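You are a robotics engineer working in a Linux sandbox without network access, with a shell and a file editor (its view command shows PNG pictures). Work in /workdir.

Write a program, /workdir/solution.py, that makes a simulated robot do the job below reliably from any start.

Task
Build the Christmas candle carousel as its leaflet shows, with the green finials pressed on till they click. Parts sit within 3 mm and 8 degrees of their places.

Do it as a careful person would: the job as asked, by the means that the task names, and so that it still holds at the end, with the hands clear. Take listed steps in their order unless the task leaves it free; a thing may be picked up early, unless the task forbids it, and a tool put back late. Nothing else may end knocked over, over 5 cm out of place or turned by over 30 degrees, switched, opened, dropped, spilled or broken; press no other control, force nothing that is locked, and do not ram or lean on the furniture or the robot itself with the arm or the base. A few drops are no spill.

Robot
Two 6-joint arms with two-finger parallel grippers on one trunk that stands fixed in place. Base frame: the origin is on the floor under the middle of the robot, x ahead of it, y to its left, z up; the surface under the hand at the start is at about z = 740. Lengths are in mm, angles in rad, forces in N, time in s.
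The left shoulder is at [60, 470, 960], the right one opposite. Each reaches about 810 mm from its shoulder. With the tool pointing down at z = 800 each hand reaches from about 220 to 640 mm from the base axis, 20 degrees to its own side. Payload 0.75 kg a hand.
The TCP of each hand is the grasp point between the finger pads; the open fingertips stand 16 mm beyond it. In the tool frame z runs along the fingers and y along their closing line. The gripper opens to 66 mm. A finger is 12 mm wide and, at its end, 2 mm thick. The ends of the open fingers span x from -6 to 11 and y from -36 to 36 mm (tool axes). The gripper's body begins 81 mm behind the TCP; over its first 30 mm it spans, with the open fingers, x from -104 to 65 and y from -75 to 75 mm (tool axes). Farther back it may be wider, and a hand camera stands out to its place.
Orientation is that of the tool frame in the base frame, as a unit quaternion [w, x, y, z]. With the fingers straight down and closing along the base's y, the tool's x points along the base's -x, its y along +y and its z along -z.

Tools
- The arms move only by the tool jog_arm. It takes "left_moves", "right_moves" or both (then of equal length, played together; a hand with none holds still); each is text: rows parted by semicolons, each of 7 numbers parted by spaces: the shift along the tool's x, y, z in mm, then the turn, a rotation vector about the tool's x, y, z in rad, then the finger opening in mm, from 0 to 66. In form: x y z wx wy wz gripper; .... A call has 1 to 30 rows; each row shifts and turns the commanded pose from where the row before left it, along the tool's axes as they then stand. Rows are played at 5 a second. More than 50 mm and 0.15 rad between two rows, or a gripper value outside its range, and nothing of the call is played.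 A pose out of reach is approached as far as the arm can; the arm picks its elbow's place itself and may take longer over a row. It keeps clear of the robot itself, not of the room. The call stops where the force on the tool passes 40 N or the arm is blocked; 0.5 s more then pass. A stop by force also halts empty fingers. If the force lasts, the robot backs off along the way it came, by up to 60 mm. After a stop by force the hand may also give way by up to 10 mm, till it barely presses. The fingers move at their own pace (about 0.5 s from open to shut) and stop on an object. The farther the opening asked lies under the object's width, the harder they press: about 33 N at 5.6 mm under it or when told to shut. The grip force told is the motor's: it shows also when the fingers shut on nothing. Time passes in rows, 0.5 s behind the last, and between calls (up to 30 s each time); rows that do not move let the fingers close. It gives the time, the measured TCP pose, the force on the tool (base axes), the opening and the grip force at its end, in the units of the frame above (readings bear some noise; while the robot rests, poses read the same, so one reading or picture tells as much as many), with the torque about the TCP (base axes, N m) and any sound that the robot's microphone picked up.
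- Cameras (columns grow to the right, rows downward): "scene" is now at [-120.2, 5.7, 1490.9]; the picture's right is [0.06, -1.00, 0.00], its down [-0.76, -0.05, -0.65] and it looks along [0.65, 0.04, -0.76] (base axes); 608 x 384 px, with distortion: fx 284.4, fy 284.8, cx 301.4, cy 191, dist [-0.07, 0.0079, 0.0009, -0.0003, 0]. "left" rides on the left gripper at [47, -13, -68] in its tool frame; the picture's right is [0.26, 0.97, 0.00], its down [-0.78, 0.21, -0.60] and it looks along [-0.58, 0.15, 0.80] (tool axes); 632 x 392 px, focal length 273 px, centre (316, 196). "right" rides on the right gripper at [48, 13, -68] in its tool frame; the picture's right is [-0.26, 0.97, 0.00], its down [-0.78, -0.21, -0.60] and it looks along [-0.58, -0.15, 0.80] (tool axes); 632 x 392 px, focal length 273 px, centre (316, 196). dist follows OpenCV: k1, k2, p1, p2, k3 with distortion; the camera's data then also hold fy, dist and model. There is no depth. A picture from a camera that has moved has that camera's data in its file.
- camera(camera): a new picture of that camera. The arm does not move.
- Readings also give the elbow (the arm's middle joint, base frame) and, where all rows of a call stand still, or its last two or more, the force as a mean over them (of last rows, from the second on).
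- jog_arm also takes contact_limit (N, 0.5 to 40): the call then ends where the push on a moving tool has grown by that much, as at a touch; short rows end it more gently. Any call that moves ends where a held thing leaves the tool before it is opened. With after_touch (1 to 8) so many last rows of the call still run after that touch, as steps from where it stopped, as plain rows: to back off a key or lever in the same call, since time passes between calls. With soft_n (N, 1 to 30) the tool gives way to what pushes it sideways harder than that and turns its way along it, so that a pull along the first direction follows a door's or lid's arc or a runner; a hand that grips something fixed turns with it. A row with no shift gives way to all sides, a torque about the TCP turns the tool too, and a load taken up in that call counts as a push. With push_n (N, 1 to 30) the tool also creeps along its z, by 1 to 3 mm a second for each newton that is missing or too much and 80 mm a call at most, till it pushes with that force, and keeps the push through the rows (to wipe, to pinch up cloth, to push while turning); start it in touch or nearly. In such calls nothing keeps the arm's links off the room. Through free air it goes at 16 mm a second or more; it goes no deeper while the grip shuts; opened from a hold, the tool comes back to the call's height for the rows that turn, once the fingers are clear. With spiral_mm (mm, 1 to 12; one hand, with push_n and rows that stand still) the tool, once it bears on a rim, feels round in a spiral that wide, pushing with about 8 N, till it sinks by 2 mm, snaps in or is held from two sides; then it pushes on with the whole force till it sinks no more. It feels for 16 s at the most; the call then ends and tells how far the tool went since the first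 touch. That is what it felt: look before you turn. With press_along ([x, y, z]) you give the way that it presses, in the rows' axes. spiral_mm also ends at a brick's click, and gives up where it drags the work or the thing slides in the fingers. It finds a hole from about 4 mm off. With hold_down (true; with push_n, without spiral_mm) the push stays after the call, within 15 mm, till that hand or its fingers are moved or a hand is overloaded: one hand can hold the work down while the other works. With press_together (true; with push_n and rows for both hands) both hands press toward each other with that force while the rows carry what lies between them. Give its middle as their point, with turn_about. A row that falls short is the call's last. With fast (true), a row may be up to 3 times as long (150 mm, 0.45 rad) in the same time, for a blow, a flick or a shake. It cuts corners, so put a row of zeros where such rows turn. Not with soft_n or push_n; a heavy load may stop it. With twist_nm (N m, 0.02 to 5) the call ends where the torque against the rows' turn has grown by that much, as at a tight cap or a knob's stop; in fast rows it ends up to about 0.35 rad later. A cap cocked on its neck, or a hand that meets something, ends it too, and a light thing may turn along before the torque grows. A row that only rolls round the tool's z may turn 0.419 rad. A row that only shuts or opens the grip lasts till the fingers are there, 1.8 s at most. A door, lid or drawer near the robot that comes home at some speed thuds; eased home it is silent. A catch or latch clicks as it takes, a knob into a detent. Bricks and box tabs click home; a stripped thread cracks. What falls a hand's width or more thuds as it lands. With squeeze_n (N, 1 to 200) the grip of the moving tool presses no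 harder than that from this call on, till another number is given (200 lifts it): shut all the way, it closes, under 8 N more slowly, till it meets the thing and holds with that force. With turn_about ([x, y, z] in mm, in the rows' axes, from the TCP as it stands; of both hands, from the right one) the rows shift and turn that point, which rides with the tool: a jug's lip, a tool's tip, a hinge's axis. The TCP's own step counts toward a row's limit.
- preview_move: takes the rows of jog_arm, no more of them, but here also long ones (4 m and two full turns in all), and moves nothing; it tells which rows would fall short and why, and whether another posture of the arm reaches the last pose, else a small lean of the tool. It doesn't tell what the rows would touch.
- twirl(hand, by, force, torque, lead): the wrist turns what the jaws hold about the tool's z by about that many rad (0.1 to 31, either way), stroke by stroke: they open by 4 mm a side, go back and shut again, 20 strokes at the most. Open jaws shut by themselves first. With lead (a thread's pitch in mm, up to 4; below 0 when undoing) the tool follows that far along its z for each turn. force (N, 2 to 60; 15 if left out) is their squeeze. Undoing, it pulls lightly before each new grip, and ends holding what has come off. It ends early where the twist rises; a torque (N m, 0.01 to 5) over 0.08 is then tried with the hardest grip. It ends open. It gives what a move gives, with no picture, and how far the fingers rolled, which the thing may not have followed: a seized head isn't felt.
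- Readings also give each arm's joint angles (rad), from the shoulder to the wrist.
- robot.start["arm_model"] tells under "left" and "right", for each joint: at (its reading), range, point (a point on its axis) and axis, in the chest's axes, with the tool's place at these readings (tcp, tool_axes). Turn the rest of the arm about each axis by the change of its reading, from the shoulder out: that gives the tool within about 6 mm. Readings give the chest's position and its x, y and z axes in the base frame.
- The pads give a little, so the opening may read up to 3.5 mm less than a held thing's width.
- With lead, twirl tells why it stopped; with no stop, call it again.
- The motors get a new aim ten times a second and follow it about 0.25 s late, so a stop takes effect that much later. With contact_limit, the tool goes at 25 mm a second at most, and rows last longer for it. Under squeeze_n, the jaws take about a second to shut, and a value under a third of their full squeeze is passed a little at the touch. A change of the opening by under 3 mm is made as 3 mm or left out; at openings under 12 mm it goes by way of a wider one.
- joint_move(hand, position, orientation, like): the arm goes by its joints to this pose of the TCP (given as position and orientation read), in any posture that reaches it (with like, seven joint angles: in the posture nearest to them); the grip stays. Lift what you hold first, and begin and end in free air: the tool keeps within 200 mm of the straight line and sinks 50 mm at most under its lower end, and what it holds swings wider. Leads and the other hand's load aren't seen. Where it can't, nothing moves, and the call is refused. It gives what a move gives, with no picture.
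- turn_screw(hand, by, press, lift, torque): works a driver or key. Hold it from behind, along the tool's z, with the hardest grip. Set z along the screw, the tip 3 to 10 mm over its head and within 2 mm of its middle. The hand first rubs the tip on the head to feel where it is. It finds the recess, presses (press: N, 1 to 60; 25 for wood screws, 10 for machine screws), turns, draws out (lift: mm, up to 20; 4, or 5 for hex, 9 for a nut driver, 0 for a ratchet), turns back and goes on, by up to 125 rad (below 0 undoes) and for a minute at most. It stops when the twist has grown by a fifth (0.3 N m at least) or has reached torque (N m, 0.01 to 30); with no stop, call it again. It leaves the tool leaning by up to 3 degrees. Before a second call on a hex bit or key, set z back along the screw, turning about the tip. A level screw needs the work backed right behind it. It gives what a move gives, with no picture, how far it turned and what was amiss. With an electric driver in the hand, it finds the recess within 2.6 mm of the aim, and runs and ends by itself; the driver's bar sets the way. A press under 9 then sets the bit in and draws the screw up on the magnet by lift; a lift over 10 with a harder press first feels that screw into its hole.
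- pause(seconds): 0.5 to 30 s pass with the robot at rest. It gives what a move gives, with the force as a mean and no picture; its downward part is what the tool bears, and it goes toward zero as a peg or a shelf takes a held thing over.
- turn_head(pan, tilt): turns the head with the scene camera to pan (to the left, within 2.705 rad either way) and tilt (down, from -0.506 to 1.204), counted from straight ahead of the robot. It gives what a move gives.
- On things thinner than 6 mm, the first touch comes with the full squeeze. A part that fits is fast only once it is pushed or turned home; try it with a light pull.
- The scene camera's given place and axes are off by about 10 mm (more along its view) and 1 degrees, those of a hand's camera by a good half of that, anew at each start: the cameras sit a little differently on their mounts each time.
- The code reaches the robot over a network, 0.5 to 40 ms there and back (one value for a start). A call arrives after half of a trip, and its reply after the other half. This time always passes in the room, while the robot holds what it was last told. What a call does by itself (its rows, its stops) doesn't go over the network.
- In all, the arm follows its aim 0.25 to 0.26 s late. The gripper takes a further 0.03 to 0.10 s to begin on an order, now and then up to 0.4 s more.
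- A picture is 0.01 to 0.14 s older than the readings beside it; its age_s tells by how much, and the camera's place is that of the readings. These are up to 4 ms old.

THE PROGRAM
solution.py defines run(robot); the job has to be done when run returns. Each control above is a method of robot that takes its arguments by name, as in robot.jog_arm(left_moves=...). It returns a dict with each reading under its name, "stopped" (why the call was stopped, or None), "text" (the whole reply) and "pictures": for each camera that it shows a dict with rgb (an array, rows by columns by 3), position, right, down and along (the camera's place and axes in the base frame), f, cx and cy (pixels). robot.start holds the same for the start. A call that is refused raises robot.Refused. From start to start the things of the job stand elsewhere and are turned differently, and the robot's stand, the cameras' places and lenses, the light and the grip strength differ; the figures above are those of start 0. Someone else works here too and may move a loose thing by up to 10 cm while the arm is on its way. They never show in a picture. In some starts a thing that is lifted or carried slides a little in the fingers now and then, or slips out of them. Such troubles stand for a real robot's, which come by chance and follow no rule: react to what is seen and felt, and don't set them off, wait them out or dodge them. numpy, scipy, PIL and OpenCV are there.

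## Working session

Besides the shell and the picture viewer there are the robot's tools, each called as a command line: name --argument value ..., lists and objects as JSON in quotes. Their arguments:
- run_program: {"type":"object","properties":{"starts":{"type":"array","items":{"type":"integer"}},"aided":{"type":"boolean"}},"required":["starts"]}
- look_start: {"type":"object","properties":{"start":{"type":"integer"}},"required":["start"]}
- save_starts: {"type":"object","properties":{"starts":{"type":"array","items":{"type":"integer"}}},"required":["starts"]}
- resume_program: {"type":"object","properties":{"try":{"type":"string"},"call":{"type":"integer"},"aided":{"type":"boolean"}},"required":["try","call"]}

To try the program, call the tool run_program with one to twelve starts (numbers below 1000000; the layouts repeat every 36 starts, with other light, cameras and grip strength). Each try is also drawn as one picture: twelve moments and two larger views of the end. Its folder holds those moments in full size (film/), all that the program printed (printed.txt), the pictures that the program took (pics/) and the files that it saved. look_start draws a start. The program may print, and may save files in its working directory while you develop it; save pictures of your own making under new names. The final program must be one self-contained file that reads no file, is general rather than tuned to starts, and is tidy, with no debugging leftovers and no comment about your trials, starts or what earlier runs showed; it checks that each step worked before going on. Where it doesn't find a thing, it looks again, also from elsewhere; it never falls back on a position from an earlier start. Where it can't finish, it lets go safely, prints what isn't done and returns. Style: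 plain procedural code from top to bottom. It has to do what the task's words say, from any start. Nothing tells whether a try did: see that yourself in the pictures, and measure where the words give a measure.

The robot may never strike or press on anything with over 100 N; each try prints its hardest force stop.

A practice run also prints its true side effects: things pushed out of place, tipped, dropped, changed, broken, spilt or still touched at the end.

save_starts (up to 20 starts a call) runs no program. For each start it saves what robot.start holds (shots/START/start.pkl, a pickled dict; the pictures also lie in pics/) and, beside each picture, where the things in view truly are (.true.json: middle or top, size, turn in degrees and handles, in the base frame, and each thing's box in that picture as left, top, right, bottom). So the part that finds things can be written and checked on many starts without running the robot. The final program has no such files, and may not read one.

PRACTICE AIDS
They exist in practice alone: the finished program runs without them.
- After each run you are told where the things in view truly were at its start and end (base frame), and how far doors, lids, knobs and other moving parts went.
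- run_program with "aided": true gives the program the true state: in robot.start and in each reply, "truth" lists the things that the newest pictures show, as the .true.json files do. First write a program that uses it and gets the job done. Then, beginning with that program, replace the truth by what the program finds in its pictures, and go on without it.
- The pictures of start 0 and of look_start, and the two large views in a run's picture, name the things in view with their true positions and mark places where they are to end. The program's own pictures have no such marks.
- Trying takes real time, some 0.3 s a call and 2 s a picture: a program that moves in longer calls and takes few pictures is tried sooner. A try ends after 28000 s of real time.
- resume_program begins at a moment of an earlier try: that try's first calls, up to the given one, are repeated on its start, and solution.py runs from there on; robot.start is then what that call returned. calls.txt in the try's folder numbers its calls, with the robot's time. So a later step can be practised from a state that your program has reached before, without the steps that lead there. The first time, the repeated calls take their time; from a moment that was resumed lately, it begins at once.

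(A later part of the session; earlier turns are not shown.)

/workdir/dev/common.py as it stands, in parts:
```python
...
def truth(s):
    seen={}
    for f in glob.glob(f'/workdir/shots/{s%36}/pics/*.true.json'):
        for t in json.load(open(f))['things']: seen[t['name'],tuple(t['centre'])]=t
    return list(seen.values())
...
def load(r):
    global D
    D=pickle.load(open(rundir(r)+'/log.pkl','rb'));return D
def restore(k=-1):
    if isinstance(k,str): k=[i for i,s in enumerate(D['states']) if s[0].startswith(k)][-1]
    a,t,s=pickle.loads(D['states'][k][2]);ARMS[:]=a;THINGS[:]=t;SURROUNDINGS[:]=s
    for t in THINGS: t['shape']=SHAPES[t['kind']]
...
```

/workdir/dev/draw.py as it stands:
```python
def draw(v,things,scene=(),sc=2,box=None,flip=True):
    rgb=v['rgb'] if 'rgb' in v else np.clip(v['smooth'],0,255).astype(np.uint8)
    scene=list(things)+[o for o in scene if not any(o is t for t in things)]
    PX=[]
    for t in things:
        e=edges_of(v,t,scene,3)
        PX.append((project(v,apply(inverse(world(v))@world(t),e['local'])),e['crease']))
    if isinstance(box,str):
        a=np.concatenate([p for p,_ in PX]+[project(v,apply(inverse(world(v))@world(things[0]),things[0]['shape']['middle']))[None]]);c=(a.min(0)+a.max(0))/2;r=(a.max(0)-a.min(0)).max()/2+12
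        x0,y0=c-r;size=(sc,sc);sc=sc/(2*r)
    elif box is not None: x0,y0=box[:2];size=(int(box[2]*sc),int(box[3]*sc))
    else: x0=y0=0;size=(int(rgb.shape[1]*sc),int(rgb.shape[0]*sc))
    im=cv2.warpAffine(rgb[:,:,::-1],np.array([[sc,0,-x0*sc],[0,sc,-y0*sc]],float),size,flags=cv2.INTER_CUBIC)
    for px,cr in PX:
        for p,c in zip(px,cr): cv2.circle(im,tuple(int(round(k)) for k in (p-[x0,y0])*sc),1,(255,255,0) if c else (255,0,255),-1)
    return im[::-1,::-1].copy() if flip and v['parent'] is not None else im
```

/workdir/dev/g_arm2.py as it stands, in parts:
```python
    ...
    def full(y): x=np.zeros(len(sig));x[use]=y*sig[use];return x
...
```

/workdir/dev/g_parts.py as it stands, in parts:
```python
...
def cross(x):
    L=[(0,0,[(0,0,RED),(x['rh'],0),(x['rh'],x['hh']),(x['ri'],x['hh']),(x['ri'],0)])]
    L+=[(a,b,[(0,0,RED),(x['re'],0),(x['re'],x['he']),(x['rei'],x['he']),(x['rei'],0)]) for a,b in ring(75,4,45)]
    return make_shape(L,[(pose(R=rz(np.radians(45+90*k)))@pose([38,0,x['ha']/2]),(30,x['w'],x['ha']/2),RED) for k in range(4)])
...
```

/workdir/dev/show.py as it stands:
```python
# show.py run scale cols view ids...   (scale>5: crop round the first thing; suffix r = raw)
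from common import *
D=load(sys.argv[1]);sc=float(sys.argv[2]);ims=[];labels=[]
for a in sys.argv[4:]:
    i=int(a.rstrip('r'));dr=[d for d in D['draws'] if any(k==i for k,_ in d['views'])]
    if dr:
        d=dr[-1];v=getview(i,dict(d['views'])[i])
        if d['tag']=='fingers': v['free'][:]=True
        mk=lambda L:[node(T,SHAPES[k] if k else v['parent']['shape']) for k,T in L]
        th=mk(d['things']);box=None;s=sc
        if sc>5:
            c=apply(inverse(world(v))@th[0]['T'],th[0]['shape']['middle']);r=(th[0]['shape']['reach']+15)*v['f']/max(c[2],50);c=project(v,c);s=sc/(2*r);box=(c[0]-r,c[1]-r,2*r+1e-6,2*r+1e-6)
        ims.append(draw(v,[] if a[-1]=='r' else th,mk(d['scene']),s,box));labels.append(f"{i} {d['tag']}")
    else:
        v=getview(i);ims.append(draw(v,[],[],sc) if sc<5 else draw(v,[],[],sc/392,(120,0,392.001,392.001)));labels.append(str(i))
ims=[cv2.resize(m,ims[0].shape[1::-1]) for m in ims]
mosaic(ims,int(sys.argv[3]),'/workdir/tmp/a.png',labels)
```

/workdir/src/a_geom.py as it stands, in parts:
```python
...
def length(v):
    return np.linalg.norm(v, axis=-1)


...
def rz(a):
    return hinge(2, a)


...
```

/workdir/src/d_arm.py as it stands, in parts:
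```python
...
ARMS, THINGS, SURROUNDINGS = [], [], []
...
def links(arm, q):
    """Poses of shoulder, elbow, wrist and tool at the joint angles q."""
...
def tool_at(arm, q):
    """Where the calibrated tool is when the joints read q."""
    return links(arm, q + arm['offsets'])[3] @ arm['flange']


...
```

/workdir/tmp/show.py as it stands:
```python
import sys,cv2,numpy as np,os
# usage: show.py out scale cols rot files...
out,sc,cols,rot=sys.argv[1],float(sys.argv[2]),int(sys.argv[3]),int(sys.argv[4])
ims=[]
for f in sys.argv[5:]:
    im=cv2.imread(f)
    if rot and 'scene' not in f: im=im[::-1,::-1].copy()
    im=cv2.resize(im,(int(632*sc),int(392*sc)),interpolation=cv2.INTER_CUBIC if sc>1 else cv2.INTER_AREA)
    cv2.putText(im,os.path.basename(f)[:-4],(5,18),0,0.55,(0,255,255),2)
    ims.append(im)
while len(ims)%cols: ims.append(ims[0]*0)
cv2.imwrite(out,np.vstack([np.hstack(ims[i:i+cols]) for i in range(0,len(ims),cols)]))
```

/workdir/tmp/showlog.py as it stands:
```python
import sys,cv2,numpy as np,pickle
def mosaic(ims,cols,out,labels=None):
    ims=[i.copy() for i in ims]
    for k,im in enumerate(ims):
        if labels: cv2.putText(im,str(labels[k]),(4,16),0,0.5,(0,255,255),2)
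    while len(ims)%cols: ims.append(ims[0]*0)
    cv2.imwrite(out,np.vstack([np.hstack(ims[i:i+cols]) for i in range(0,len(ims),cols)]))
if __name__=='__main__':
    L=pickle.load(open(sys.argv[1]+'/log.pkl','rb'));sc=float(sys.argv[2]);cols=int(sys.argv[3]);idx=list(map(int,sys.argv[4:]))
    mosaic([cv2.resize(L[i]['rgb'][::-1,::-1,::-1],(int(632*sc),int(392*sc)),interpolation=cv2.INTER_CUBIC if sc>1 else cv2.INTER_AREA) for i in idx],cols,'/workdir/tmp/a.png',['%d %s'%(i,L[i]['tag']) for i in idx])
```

View /workdir/tmp/a.png

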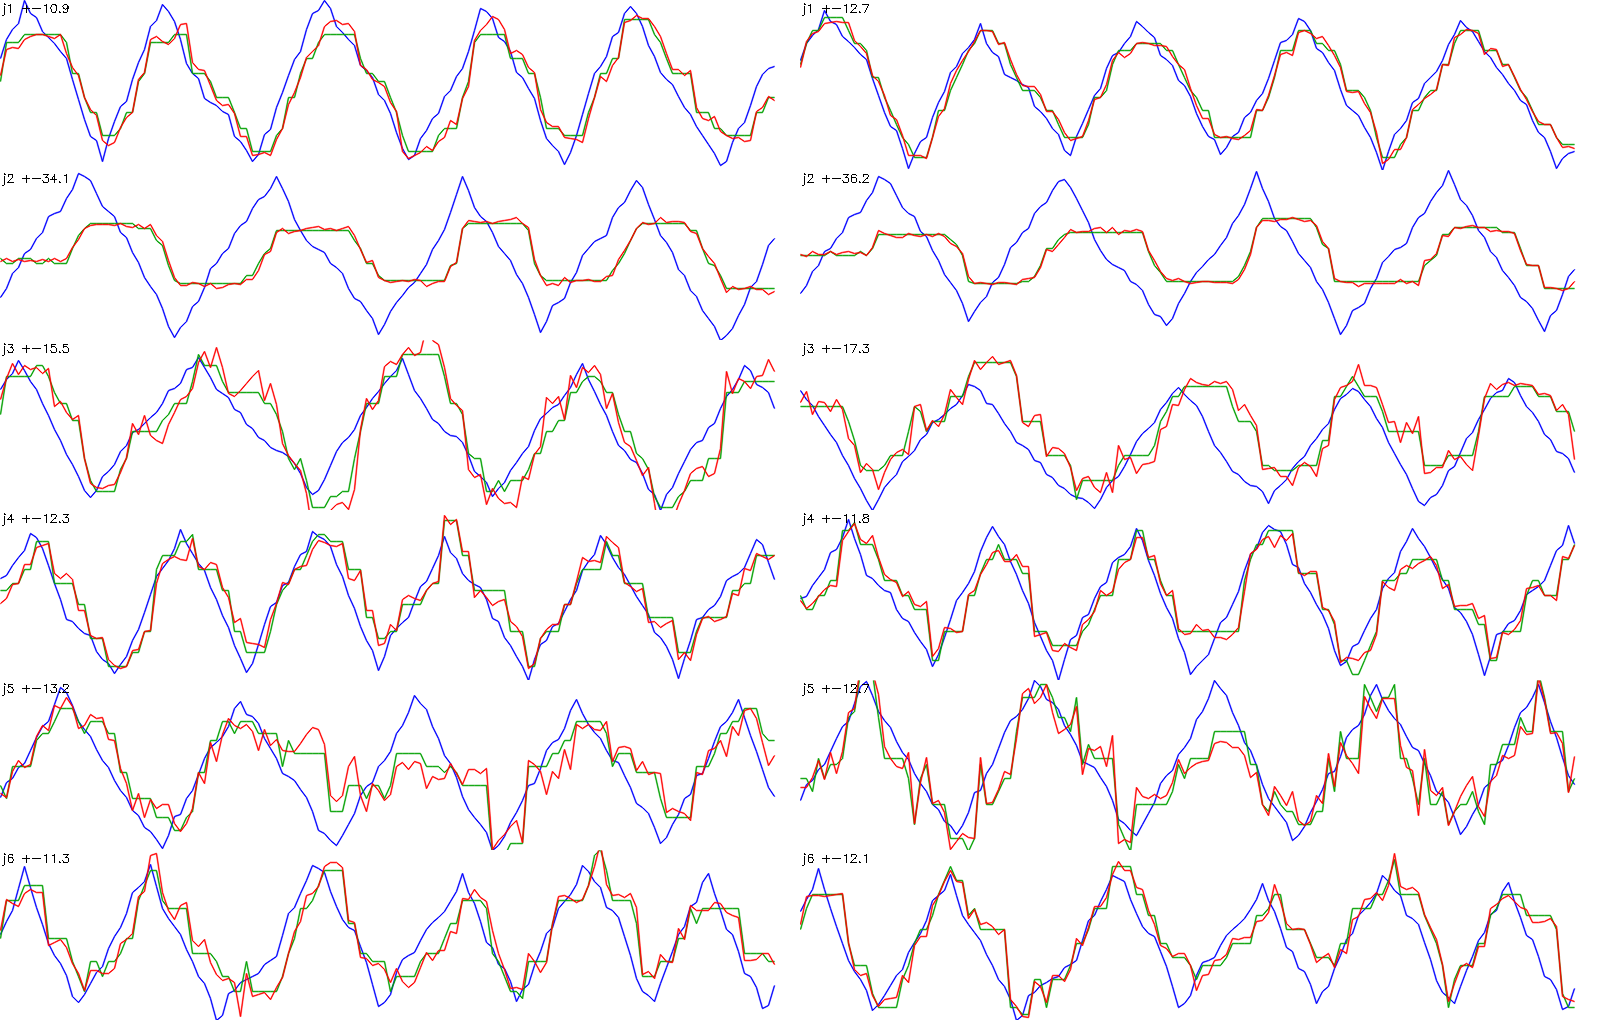

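```bash
cd /workdir && export OMP_NUM_THREADS=1 && cat > dev/g_small2.py <<'E'
from common import *
import common
W,H=800,170
rows=[]
for r in ('12_0','12_3'):
    D=load(r);restore();arm=ARMS[0];S=D['small'];c,q,t=(np.array(x) for x in zip(*S));sag,fr=D['play']
    def model(sag,fr):
        m=[q[0]]
        for k in range(1,len(c)): m.append(np.clip(m[-1],c[k]-sag-fr,c[k]-sag+fr))
        return np.array(m)
    x=least_squares(lambda x:(model(x[:6],x[6:])-q).ravel(),np.r_[sag,fr]).x;print(x*1e3)
    m=model(x[:6],x[6:]);print('res',(q-m).std(0)*1e3);print(np.corrcoef((q-m).T))
    P=lambda a:tool_at(arm,a)[:,:3,3]@rz(q[0,0])[:3,:3]
    print('cart model-true',(P(m)-P(t)).std(0),'read-true',(P(q)-P(t)).std(0),'diff model',np.diff(P(m)-P(t),axis=0).std(0))
    mv=[a for a in D['moves'] if a[0]=='jog_arm'][-130:]
    pos=np.array([a[2]['left_position'] for a in mv])@rz(q[0,0])[:3,:3];print('posread-true',(pos-P(t)).std(0), 'posread-qread',(pos-P(q)).std(0))
    print(mv[50][1],mv[50][2]['text'][:600])
    ims=[]
    for j in range(3):
        im=np.full((H*2,W,3),255,np.uint8);k=H/10
        for y,col in ((P(m)[:,j],(255,0,0)),(P(q)[:,j],(0,160,0)),(P(t)[:,j],(0,0,255))):
            cv2.polylines(im,[np.c_[np.arange(len(y))*6,H-(y-y.mean())*k].astype(np.int32)],False,col,1,cv2.LINE_AA)
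        ims.append(im)
    rows.append(np.vstack(ims))
cv2.imwrite('/workdir/tmp/a.png',np.hstack(rows))
E
python3 dev/g_small2.py
```

```text
[  0.51 -27.47  -5.49  -0.71  -1.25  -0.58   2.94  21.36   3.46   2.09   3.63   3.11]
res [1.24 2.01 3.09 1.94 3.03 2.11]
[[ 1.    0.25 -0.15 -0.38  0.05  0.34]
 [ 0.25  1.   -0.48 -0.06  0.12 -0.15]
 [-0.15 -0.48  1.   -0.07 -0.54 -0.  ]
 [-0.38 -0.06 -0.07  1.   -0.08 -0.17]
 [ 0.05  0.12 -0.54 -0.08  1.    0.28]
 [ 0.34 -0.15 -0.   -0.17  0.28  1.  ]]
cart model-true [0.7  0.55 1.07] read-true [0.25 0.33 0.39] diff model [0.54 0.55 0.8 ]
posread-true [0.15 0.16 0.22] posread-qread [0.22 0.33 0.39]
{'left_moves': '-1.16240 0.62333 -2.86944 0.00041 -0.00788 0.00102 66.00000'} time: 68.5
left_position: [444.8, 115.4, 934.6]
left_orientation: [0.02, 0.236, 0.972, -0.004]
left_contact_force: [-9.2, 6.5, -3.7]
left_wrist_torque: [0.15, 0.01, -0.01]
left_gripper_width: 66.0
left_grip_force: 0.1
left_joint angles: [0.749, 0.599, 0.0, 1.107, -0.012, 1.398, 0.272]
left_elbow: [219.9, 320.9, 1174.0]
right_position: [241.2, -470.4, 1123.9]
right_orientation: [0.145, 0.002, 0.989, 0.0]
right_contact_force: [5.5, 1.4, 7.2]
right_wrist_torque: [-0.1, 0.35, -0.06]
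right_gripper_width: 66.0
right_grip_force: 0.0
right_joint angles: [-0.002, -0.75, 0.0, 1.998, 0.0, 1.602, 0.0]
rig
[ -0.13 -26.67  -9.11   0.3    0.18  -1.43   1.97  21.6    4.21   2.37   1.24   2.35]
res [1.1  2.31 3.01 1.91 3.27 2.12]
[[ 1.   -0.02  0.15 -0.39 -0.1   0.27]
 [-0.02  1.   -0.54  0.05  0.34  0.14]
 [ 0.15 -0.54  1.   -0.13 -0.61 -0.13]
 [-0.39  0.05 -0.13  1.    0.05 -0.11]
 [-0.1   0.34 -0.61  0.05  1.    0.13]
 [ 0.27  0.14 -0.13 -0.11  0.13  1.  ]]
cart model-true [0.6  0.48 1.06] read-true [0.18 0.34 0.41] diff model [0.64 0.51 1.02]
posread-true [0.14 0.14 0.16] posread-qread [0.19 0.37 0.39]
{'left_moves': '-0.66403 0.85359 -1.94720 -0.00033 -0.00443 0.00105 66.00000'} time: 70.5
left_position: [422.7, 28.8, 923.5]
left_orientation: [0.074, 0.275, 0.958, -0.019]
left_contact_force: [1.8, -2.2, -2.8]
left_wrist_torque: [0.01, 0.13, 0.02]
left_gripper_width: 65.9
left_grip_force: 0.2
left_joint angles: [0.902, 0.724, 0.0, 0.927, -0.056, 1.347, 0.353]
left_elbow: [211.0, 279.3, 1144.9]
right_position: [240.7, -471.1, 1124.0]
right_orientation: [0.148, 0.0, 0.989, -0.001]
right_contact_force: [5.6, 2.1, 7.5]
right_wrist_torque: [-0.06, 0.42, -0.05]
right_gripper_width: 65.9
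right_grip_force: 0.1
right_joint angles: [-0.007, -0.754, 0.0, 2.0, 0.0, 1.599, -0.007]
```

View /workdir/tmp/a.png

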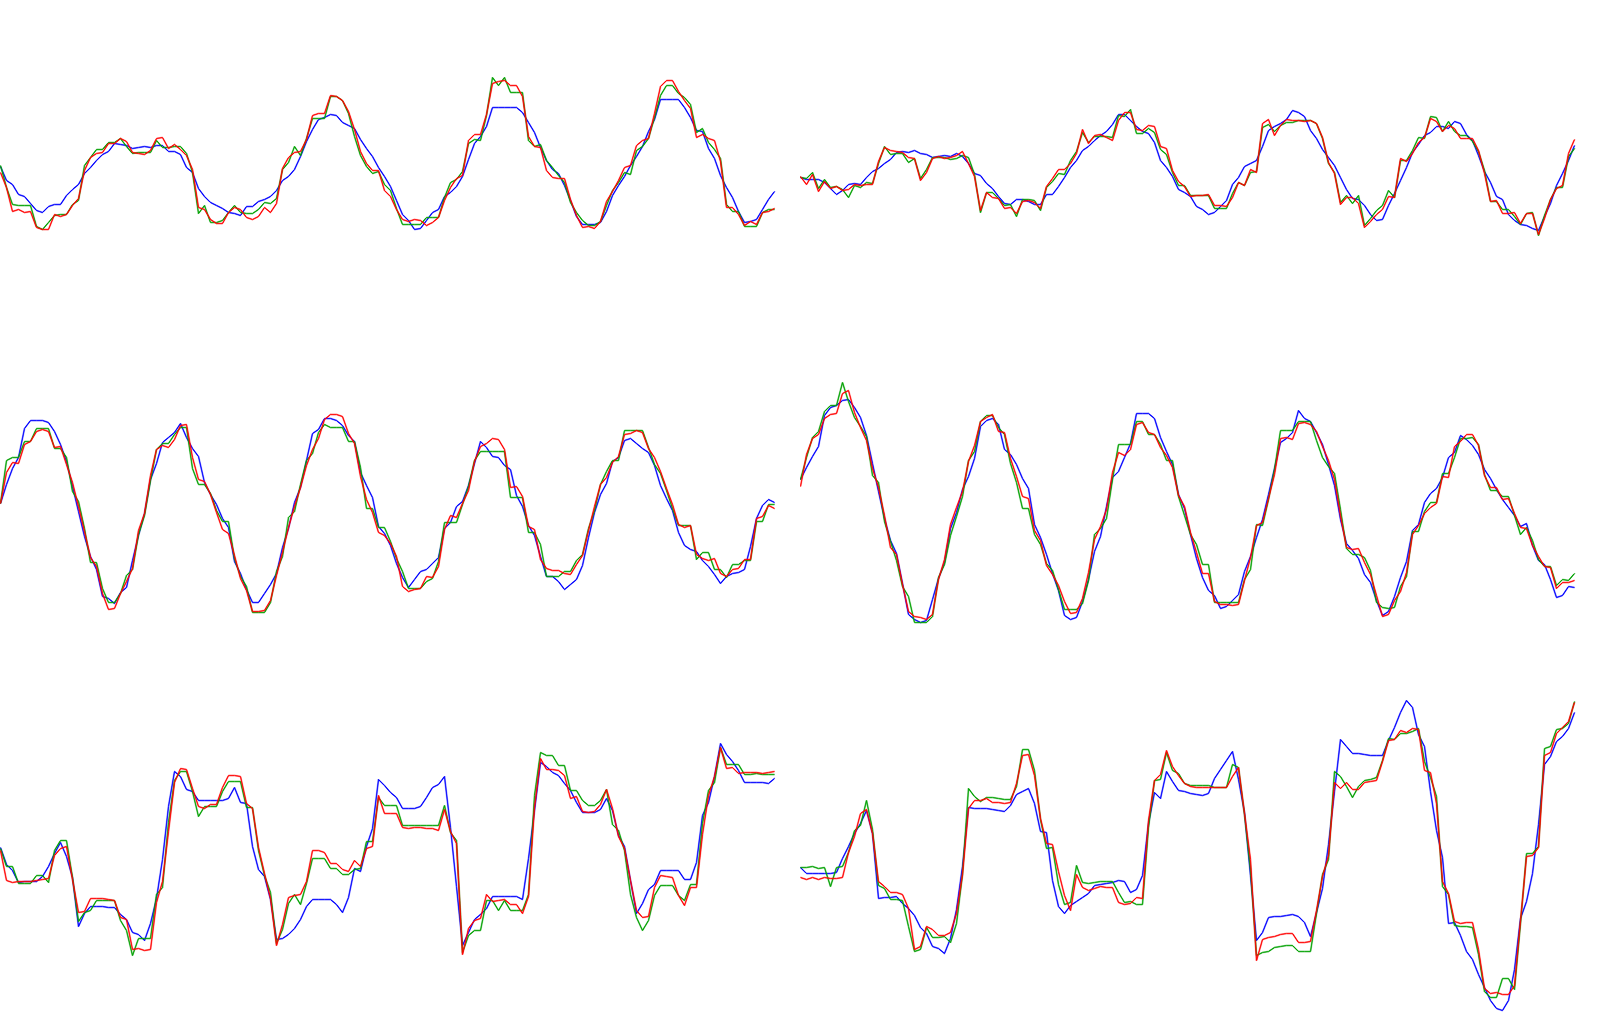

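```bash
cd /workdir && export OMP_NUM_THREADS=1 && cat > dev/g_small3.py <<'E'
from common import *
import common
def jac(arm,q):
    shoulder, elbow, wrist, tool = (T[:3] for T in links(arm, q))
    places = np.array([shoulder[:, 3]] * 2 + [elbow[:, 3]] + [wrist[:, 3]] * 3)
    axes = np.array([(0, 0, 1), shoulder[:, 1], elbow[:, 1], elbow[:, 2], wrist[:, 1], tool[:, 2]])
    return np.r_[np.cross(axes,tool[:,3]-places).T/1000,axes.T]
data=[]
for r in ('12_0','12_3'):
    D=load(r);restore();arm=ARMS[0];S=D['small'];c,q,t=(np.array(x) for x in zip(*S));sag,fr=D['play']
    mv=[a for a in D['moves'] if a[0]=='jog_arm'][-130:]
    F=np.array([a[2]['left_contact_force']+a[2]['left_wrist_torque'] if isinstance(a[2]['left_contact_force'],list) else np.r_[a[2]['left_contact_force'],a[2]['left_wrist_torque']] for a in mv])
    J=jac(arm,q[0]);tau=F@J
    print('tau std',tau.std(0),'slope',[ (round(np.polyfit((c-q)[:,j],tau[:,j],1)[0]),round(np.corrcoef((c-q)[:,j],tau[:,j])[0,1],2)) for j in range(6)])
    q=q+(np.array([a[2]['left_position'] for a in mv])-links(arm,q)[3][:,:3,3])@np.linalg.pinv(J[:3]).T/1000
    data.append((c,q,J,sag,fr))
def sim(lam,w,tp,tr,seed,first):
    out=[]
    for c,q,J,sag,fr in data:
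        W=np.diag([1,1,1,w,w,w]);A=W@J;K=A.T@np.linalg.inv(A@A.T+lam**2*np.eye(6))@A
        u=c[0].copy();U=[u]
        for k in range(1,len(c)):
            if seed: u=q[k-1]
            for it in range(30):
                e=J@(c[k]-u)
                if it>=first and length(e[:3])<tp and length(e[3:])<tr: break
                u=u+K@(c[k]-u)
            U.append(u)
        U=np.array(U);f=np.outer(np.linspace(0,1.6,17),fr);f[:,1]=fr[1]*np.linspace(.8,1.2,17);m=[np.tile(q[0],(17,1))]
        for k in range(1,len(c)): m.append(np.clip(m[-1],U[k]-sag-f,U[k]-sag+f))
        s=(np.array(m)-q[:,None])[5:].std(0);out.append(s.min(0))
    return np.mean(out,0)*1e3,f[s.argmin(0),range(6)]*1e3
rng=np.random.default_rng(0);R=[]
print(sim(1e-4,1,1e-6,1e-6,0,0))
for i in range(4000):
    p=(10**rng.uniform(-2.3,-.7),10**rng.uniform(-1,0),10**rng.uniform(-3.5,-2.3),10**rng.uniform(-2.7,-1.3),rng.integers(2),rng.integers(2))
    s,f=sim(*p);R.append((np.log(s).sum(),p,s,f))
for r in sorted(R,key=lambda r:r[0])[:8]: print(['%.4f'%x for x in r[1]],r[2],r[3])
E
timeout 500 python3 dev/g_small3.py
```

```text
tau std [0.4  1.24 3.78 0.19 2.86 0.03] slope [(-92, np.float64(-0.64)), (29, np.float64(0.38)), (-587, np.float64(-0.74)), (-39, np.float64(-0.57)), (-176, np.float64(-0.25)), (-5, np.float64(-0.47))]
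tau std [0.42 1.96 4.04 0.16 3.08 0.04] slope [(-70, np.float64(-0.35)), (13, np.float64(0.11)), (-434, np.float64(-0.52)), (-25, np.float64(-0.44)), (-252, np.float64(-0.28)), (-4, np.float64(-0.35))]
(array([1.03, 2.09, 3.13, 1.93, 3.22, 2.24]), array([ 2.07, 21.47,  4.14,  2.31,  1.17,  1.92]))
['0.0627', '0.1861', '0.0004', '0.0022', '1.0000', '1.0000'] [0.99 2.1  2.45 1.86 3.14 2.07] [ 2.07 19.78  1.84  2.1   1.17  1.92]
['0.0785', '0.2578', '0.0005', '0.0448', '1.0000', '1.0000'] [1.   2.12 2.43 1.89 3.09 2.08] [ 2.07 19.78  1.38  2.1   1.17  1.92]
['0.0561', '0.2182', '0.0003', '0.0266', '1.0000', '0.0000'] [1.   2.07 2.54 1.88 3.01 2.1 ] [ 2.07 20.34  1.84  2.1   1.17  1.92]
['0.0888', '0.3911', '0.0006', '0.0111', '1.0000', '1.0000'] [1.   2.11 2.44 1.89 3.06 2.11] [ 2.07 19.78  1.38  2.31  1.56  1.92]
['0.0928', '0.5426', '0.0007', '0.0185', '1.0000', '1.0000'] [1.   2.11 2.46 1.9  3.03 2.13] [ 2.07 19.78  1.38  2.31  1.56  1.92]
['0.0836', '0.3559', '0.0005', '0.0069', '1.0000', '0.0000'] [1.   2.13 2.47 1.9  3.02 2.11] [ 2.07 19.78  1.84  2.31  1.17  1.92]
['0.0990', '0.7690', '0.0008', '0.0073', '1.0000', '1.0000'] [1.   2.11 2.45 1.91 3.03 2.14] [ 2.07 19.78  0.92  2.31  1.56  1.92]
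['0.0410', '0.1046', '0.0003', '0.0027', '1.0000', '0.0000'] [0.99 2.12 2.48 1.86 3.3  2.02] [ 2.07 19.78  1.38  1.89  1.56  1.8 ]
```

```bash
cd /workdir && export OMP_NUM_THREADS=1
python3 dev/show.py 11_20 0.8 3 0 8 9 10 11 12 13 21 22; time python3 dev/t_find.py 20 1
```

```text
rack [440.43 359.24 738.2 ] 0.8 board [ 455.09 -177.57  739.35] 0.68 [484.97 112.98 740.01]
20 cross  0.87 2s
20 rotor  0.68 1s
20 platform  0.83 [0.33 v21 579,-101,786|0] 1s
20 candle  0.66 0.56 [0.45 v11 747,190,763|1] [0.39 v11 483,448,763|0] 0.73 0.68 0.66 [0.36 v8 252,224,764|1] [0.35 v8 194,262,763|1] [0.31 v8 483,448,763|0] [0.29 v8 214,280,762|2] 0.18 2s
20 pillar  0.84 0.75 0.64 0.45 [0.43 v11 507,333,834|2] [0.34 v11 502,432,833|2] [0.32 v11 543,268,813|2] [0.32 v8 461,295,814|1] 0.83 [0.33 v9 481,275,831|1] [0.32 v9 508,355,832|1] [0.27 v9 475,348,831|4] [0.27 v9 475,287,834|2] 0.27 [0.25 v9 475,286,833|3] 5s
20 singer  0.88 0.86 0.87 2s
20 finial  [0.80 v11 355,415,765|97] 0.74 [0.74 v11 524,518,746|99] 0.21 0.73 2s
rack [500.17 357.88 739.79] 0.25 board [ 450.69 -184.45  740.08] 0.63 [482.26 112.41 740.  ]
1 cross  0.50 1s
1 rotor MISSING 0.39 0.24 0.24 0.23 0.20 0.40 0.39 0.23 0.19 4s
1 platform  0.60 1s
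1 candle  [0.26 v11 717,334,763|0] 0.26 0.25 0.19 0.18 0.18 0.17 0.00 0.67 [0.29 v8 710,334,763|0] [0.27 v8 744,323,763|1] 0.26 0.25 0.24 0.18 0.64 0.52 [0.35 v9 733,113,763|0] [0.29 v9 729,332,764|0] [0.27 v9 746,335,764|0] [0.25 v9 741,217,765|0] [0.35 v10 695,323,763|1] [0.28 v10 667,212,764|0] [0.28 v12 742,323,763|1] [0.26 v12 558,396,781|0] [0.25 v12 588,-27,763|1] [0.29 v2 557,242,763|0] 0.51 [0.28 v3 746,249,763|0] [0.26 v3 667,623,763|0] [0.25 v3 666,619,763|0] 7s
1 pillar  0.81 0.80 0.69 [0.29 v11 506,342,832|0] [0.28 v11 563,319,815|0] [0.28 v11 564,381,815|0] 0.76 [0.31 v8 460,325,832|1] [0.26 v8 505,301,832|1] 0.19 3s
1 singer MISSINGMISSING [0.83 v12 566,224,747|91] 0.08 0.06 0.28 0.28 0.28 4s
1 finial MISSING [0.64 v11 459,225,748|100] 0.75 [0.74 v8 384,213,748|96] 0.34 0.24 2s
real	0m39.460s
user	0m39.211s
sys	0m0.360s
```

View /workdir/tmp/a.png

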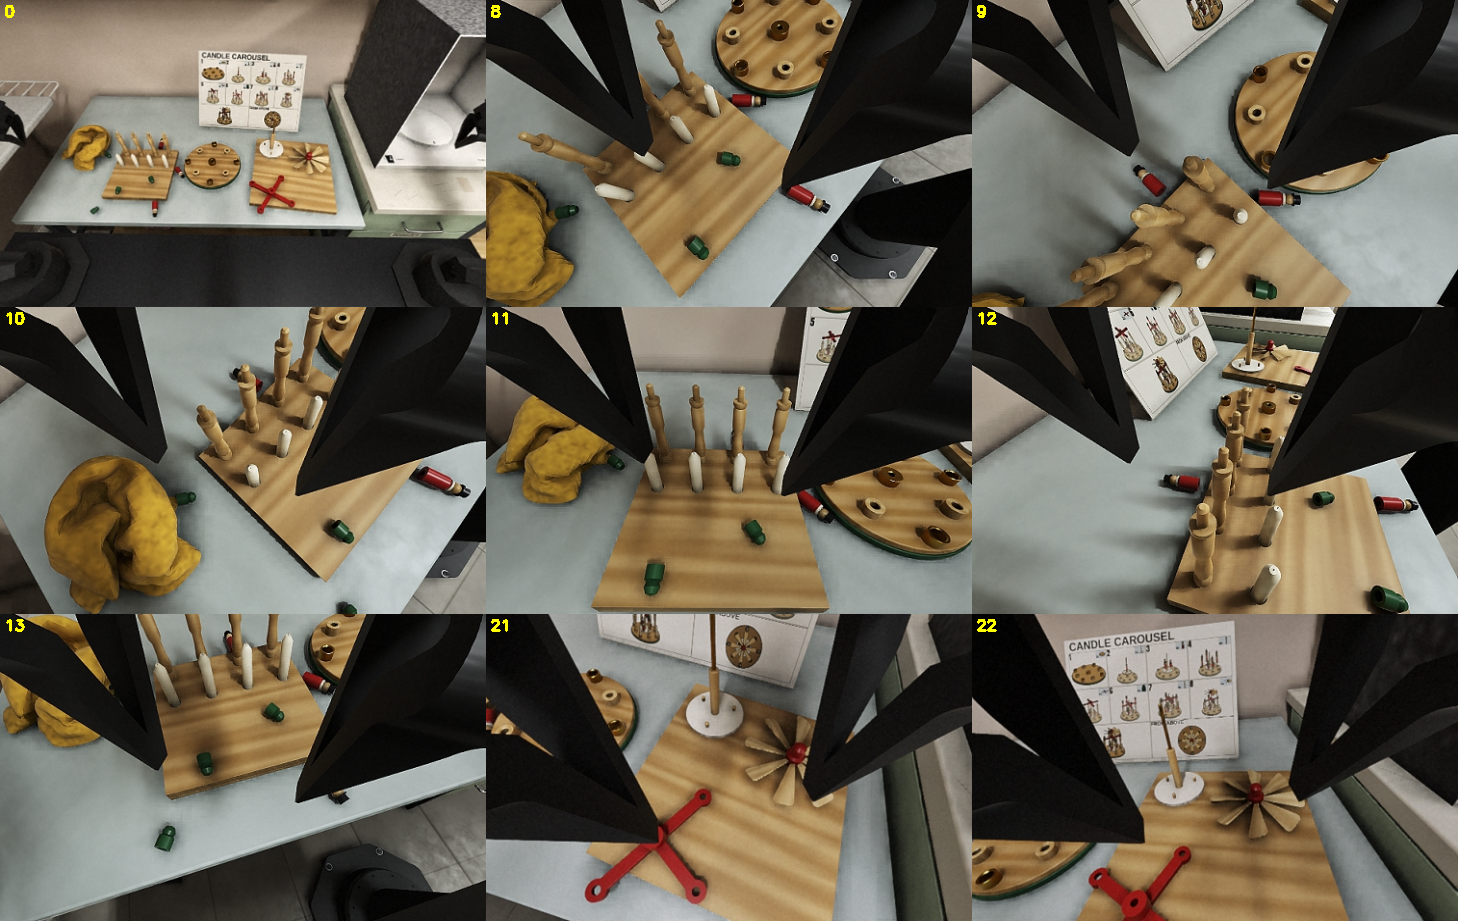

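```bash
cd /workdir && export OMP_NUM_THREADS=1 && cat > tmp/q.py <<'E'
import sys;sys.path.insert(0,'/workdir/dev')
from common import *
import collections
seen=set()
for t in truth(20):
    if t['name'] not in seen: print(t)
    seen.add(t['name'])
for s in range(36):
    c=collections.Counter(t['name'].split()[-1] for t in truth(s))
    b=[t for t in truth(s) if 'base' in t['name']]
    print(s,''.join(str(c[k]) for k in ('base','platform','cross','rotor','singer','finial','pillar','candle','cloth')),b and b[0]['centre'][:2],end=' | ')
E
python3 tmp/q.py
```

```text
{'name': 'turned pillar', 'centre': [524.0, 436.0, 811.0], 'size': [18.0, 18.0, 129.0], 'yaw': -91.0, 'tilt': 0, 'foot_top_z': [747.0, 876.0], 'box': [270, 191, 293, 271]}
{'name': 'carousel candle', 'centre': [470.0, 437.0, 782.0], 'size': [14.0, 14.0, 73.0], 'yaw': -91.0, 'tilt': 0, 'foot_top_z': [746.0, 819.0], 'box': [284, 154, 299, 192]}
{'name': 'carol singer', 'centre': [590.0, 323.0, 749.0], 'size': [19.0, 19.0, 50.0], 'yaw': 93.0, 'tilt': 90, 'foot_top_z': [738.0, 761.0]}
{'name': 'carousel platform', 'centre': [558.0, -111.0, 831.0], 'size': [92.0, 92.0, 169.0], 'yaw': -96.0, 'tilt': 0, 'foot_top_z': [747.0, 916.0]}
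{'name': 'red top cross', 'centre': [355.0, -98.0, 769.0], 'size': [126.0, 126.0, 22.0], 'yaw': -166.0, 'tilt': 0, 'foot_top_z': [758.0, 780.0]}
{'name': 'wooden rotor', 'centre': [508.0, -245.0, 776.0], 'size': [148.0, 148.0, 37.0], 'yaw': -96.0, 'tilt': 0, 'foot_top_z': [758.0, 795.0]}
{'name': 'green finial', 'centre': [293.0, 472.0, 748.0], 'size': [17.0, 17.0, 24.0], 'yaw': -88.0, 'tilt': 99, 'foot_top_z': [736.0, 760.0]}
0 011132440 [] | 1 011132440 [] | 2 011132440 [] | 3 011132440 [] | 4 011132440 [] | 5 011132440 [] | 6 011132440 [] | 7 011132440 [] | 8 011132440 [] | 9 011132440 [] | 10 011132440 [] | 11 011132440 [] | 12 011132440 [] | 13 011132440 [] | 14 011132440 [] | 15 011132440 [] | 16 011132440 [] | 17 011132440 [] | 18 011132440 [] | 19 011132440 [] | 20 011132440 [] | 21 011132440 [] | 22 011132440 [] | 23 011132440 [] | 24 011132440 [] | 25 011132440 [] | 26 011132440 [] | 27 011132440 [] | 28 011132440 [] | 29 011132440 [] | 30 011132440 [] | 31 011132440 [] | 32 011132440 [] | 33 011132440 [] | 34 011132440 [] | 35 011132440 [] | 
```

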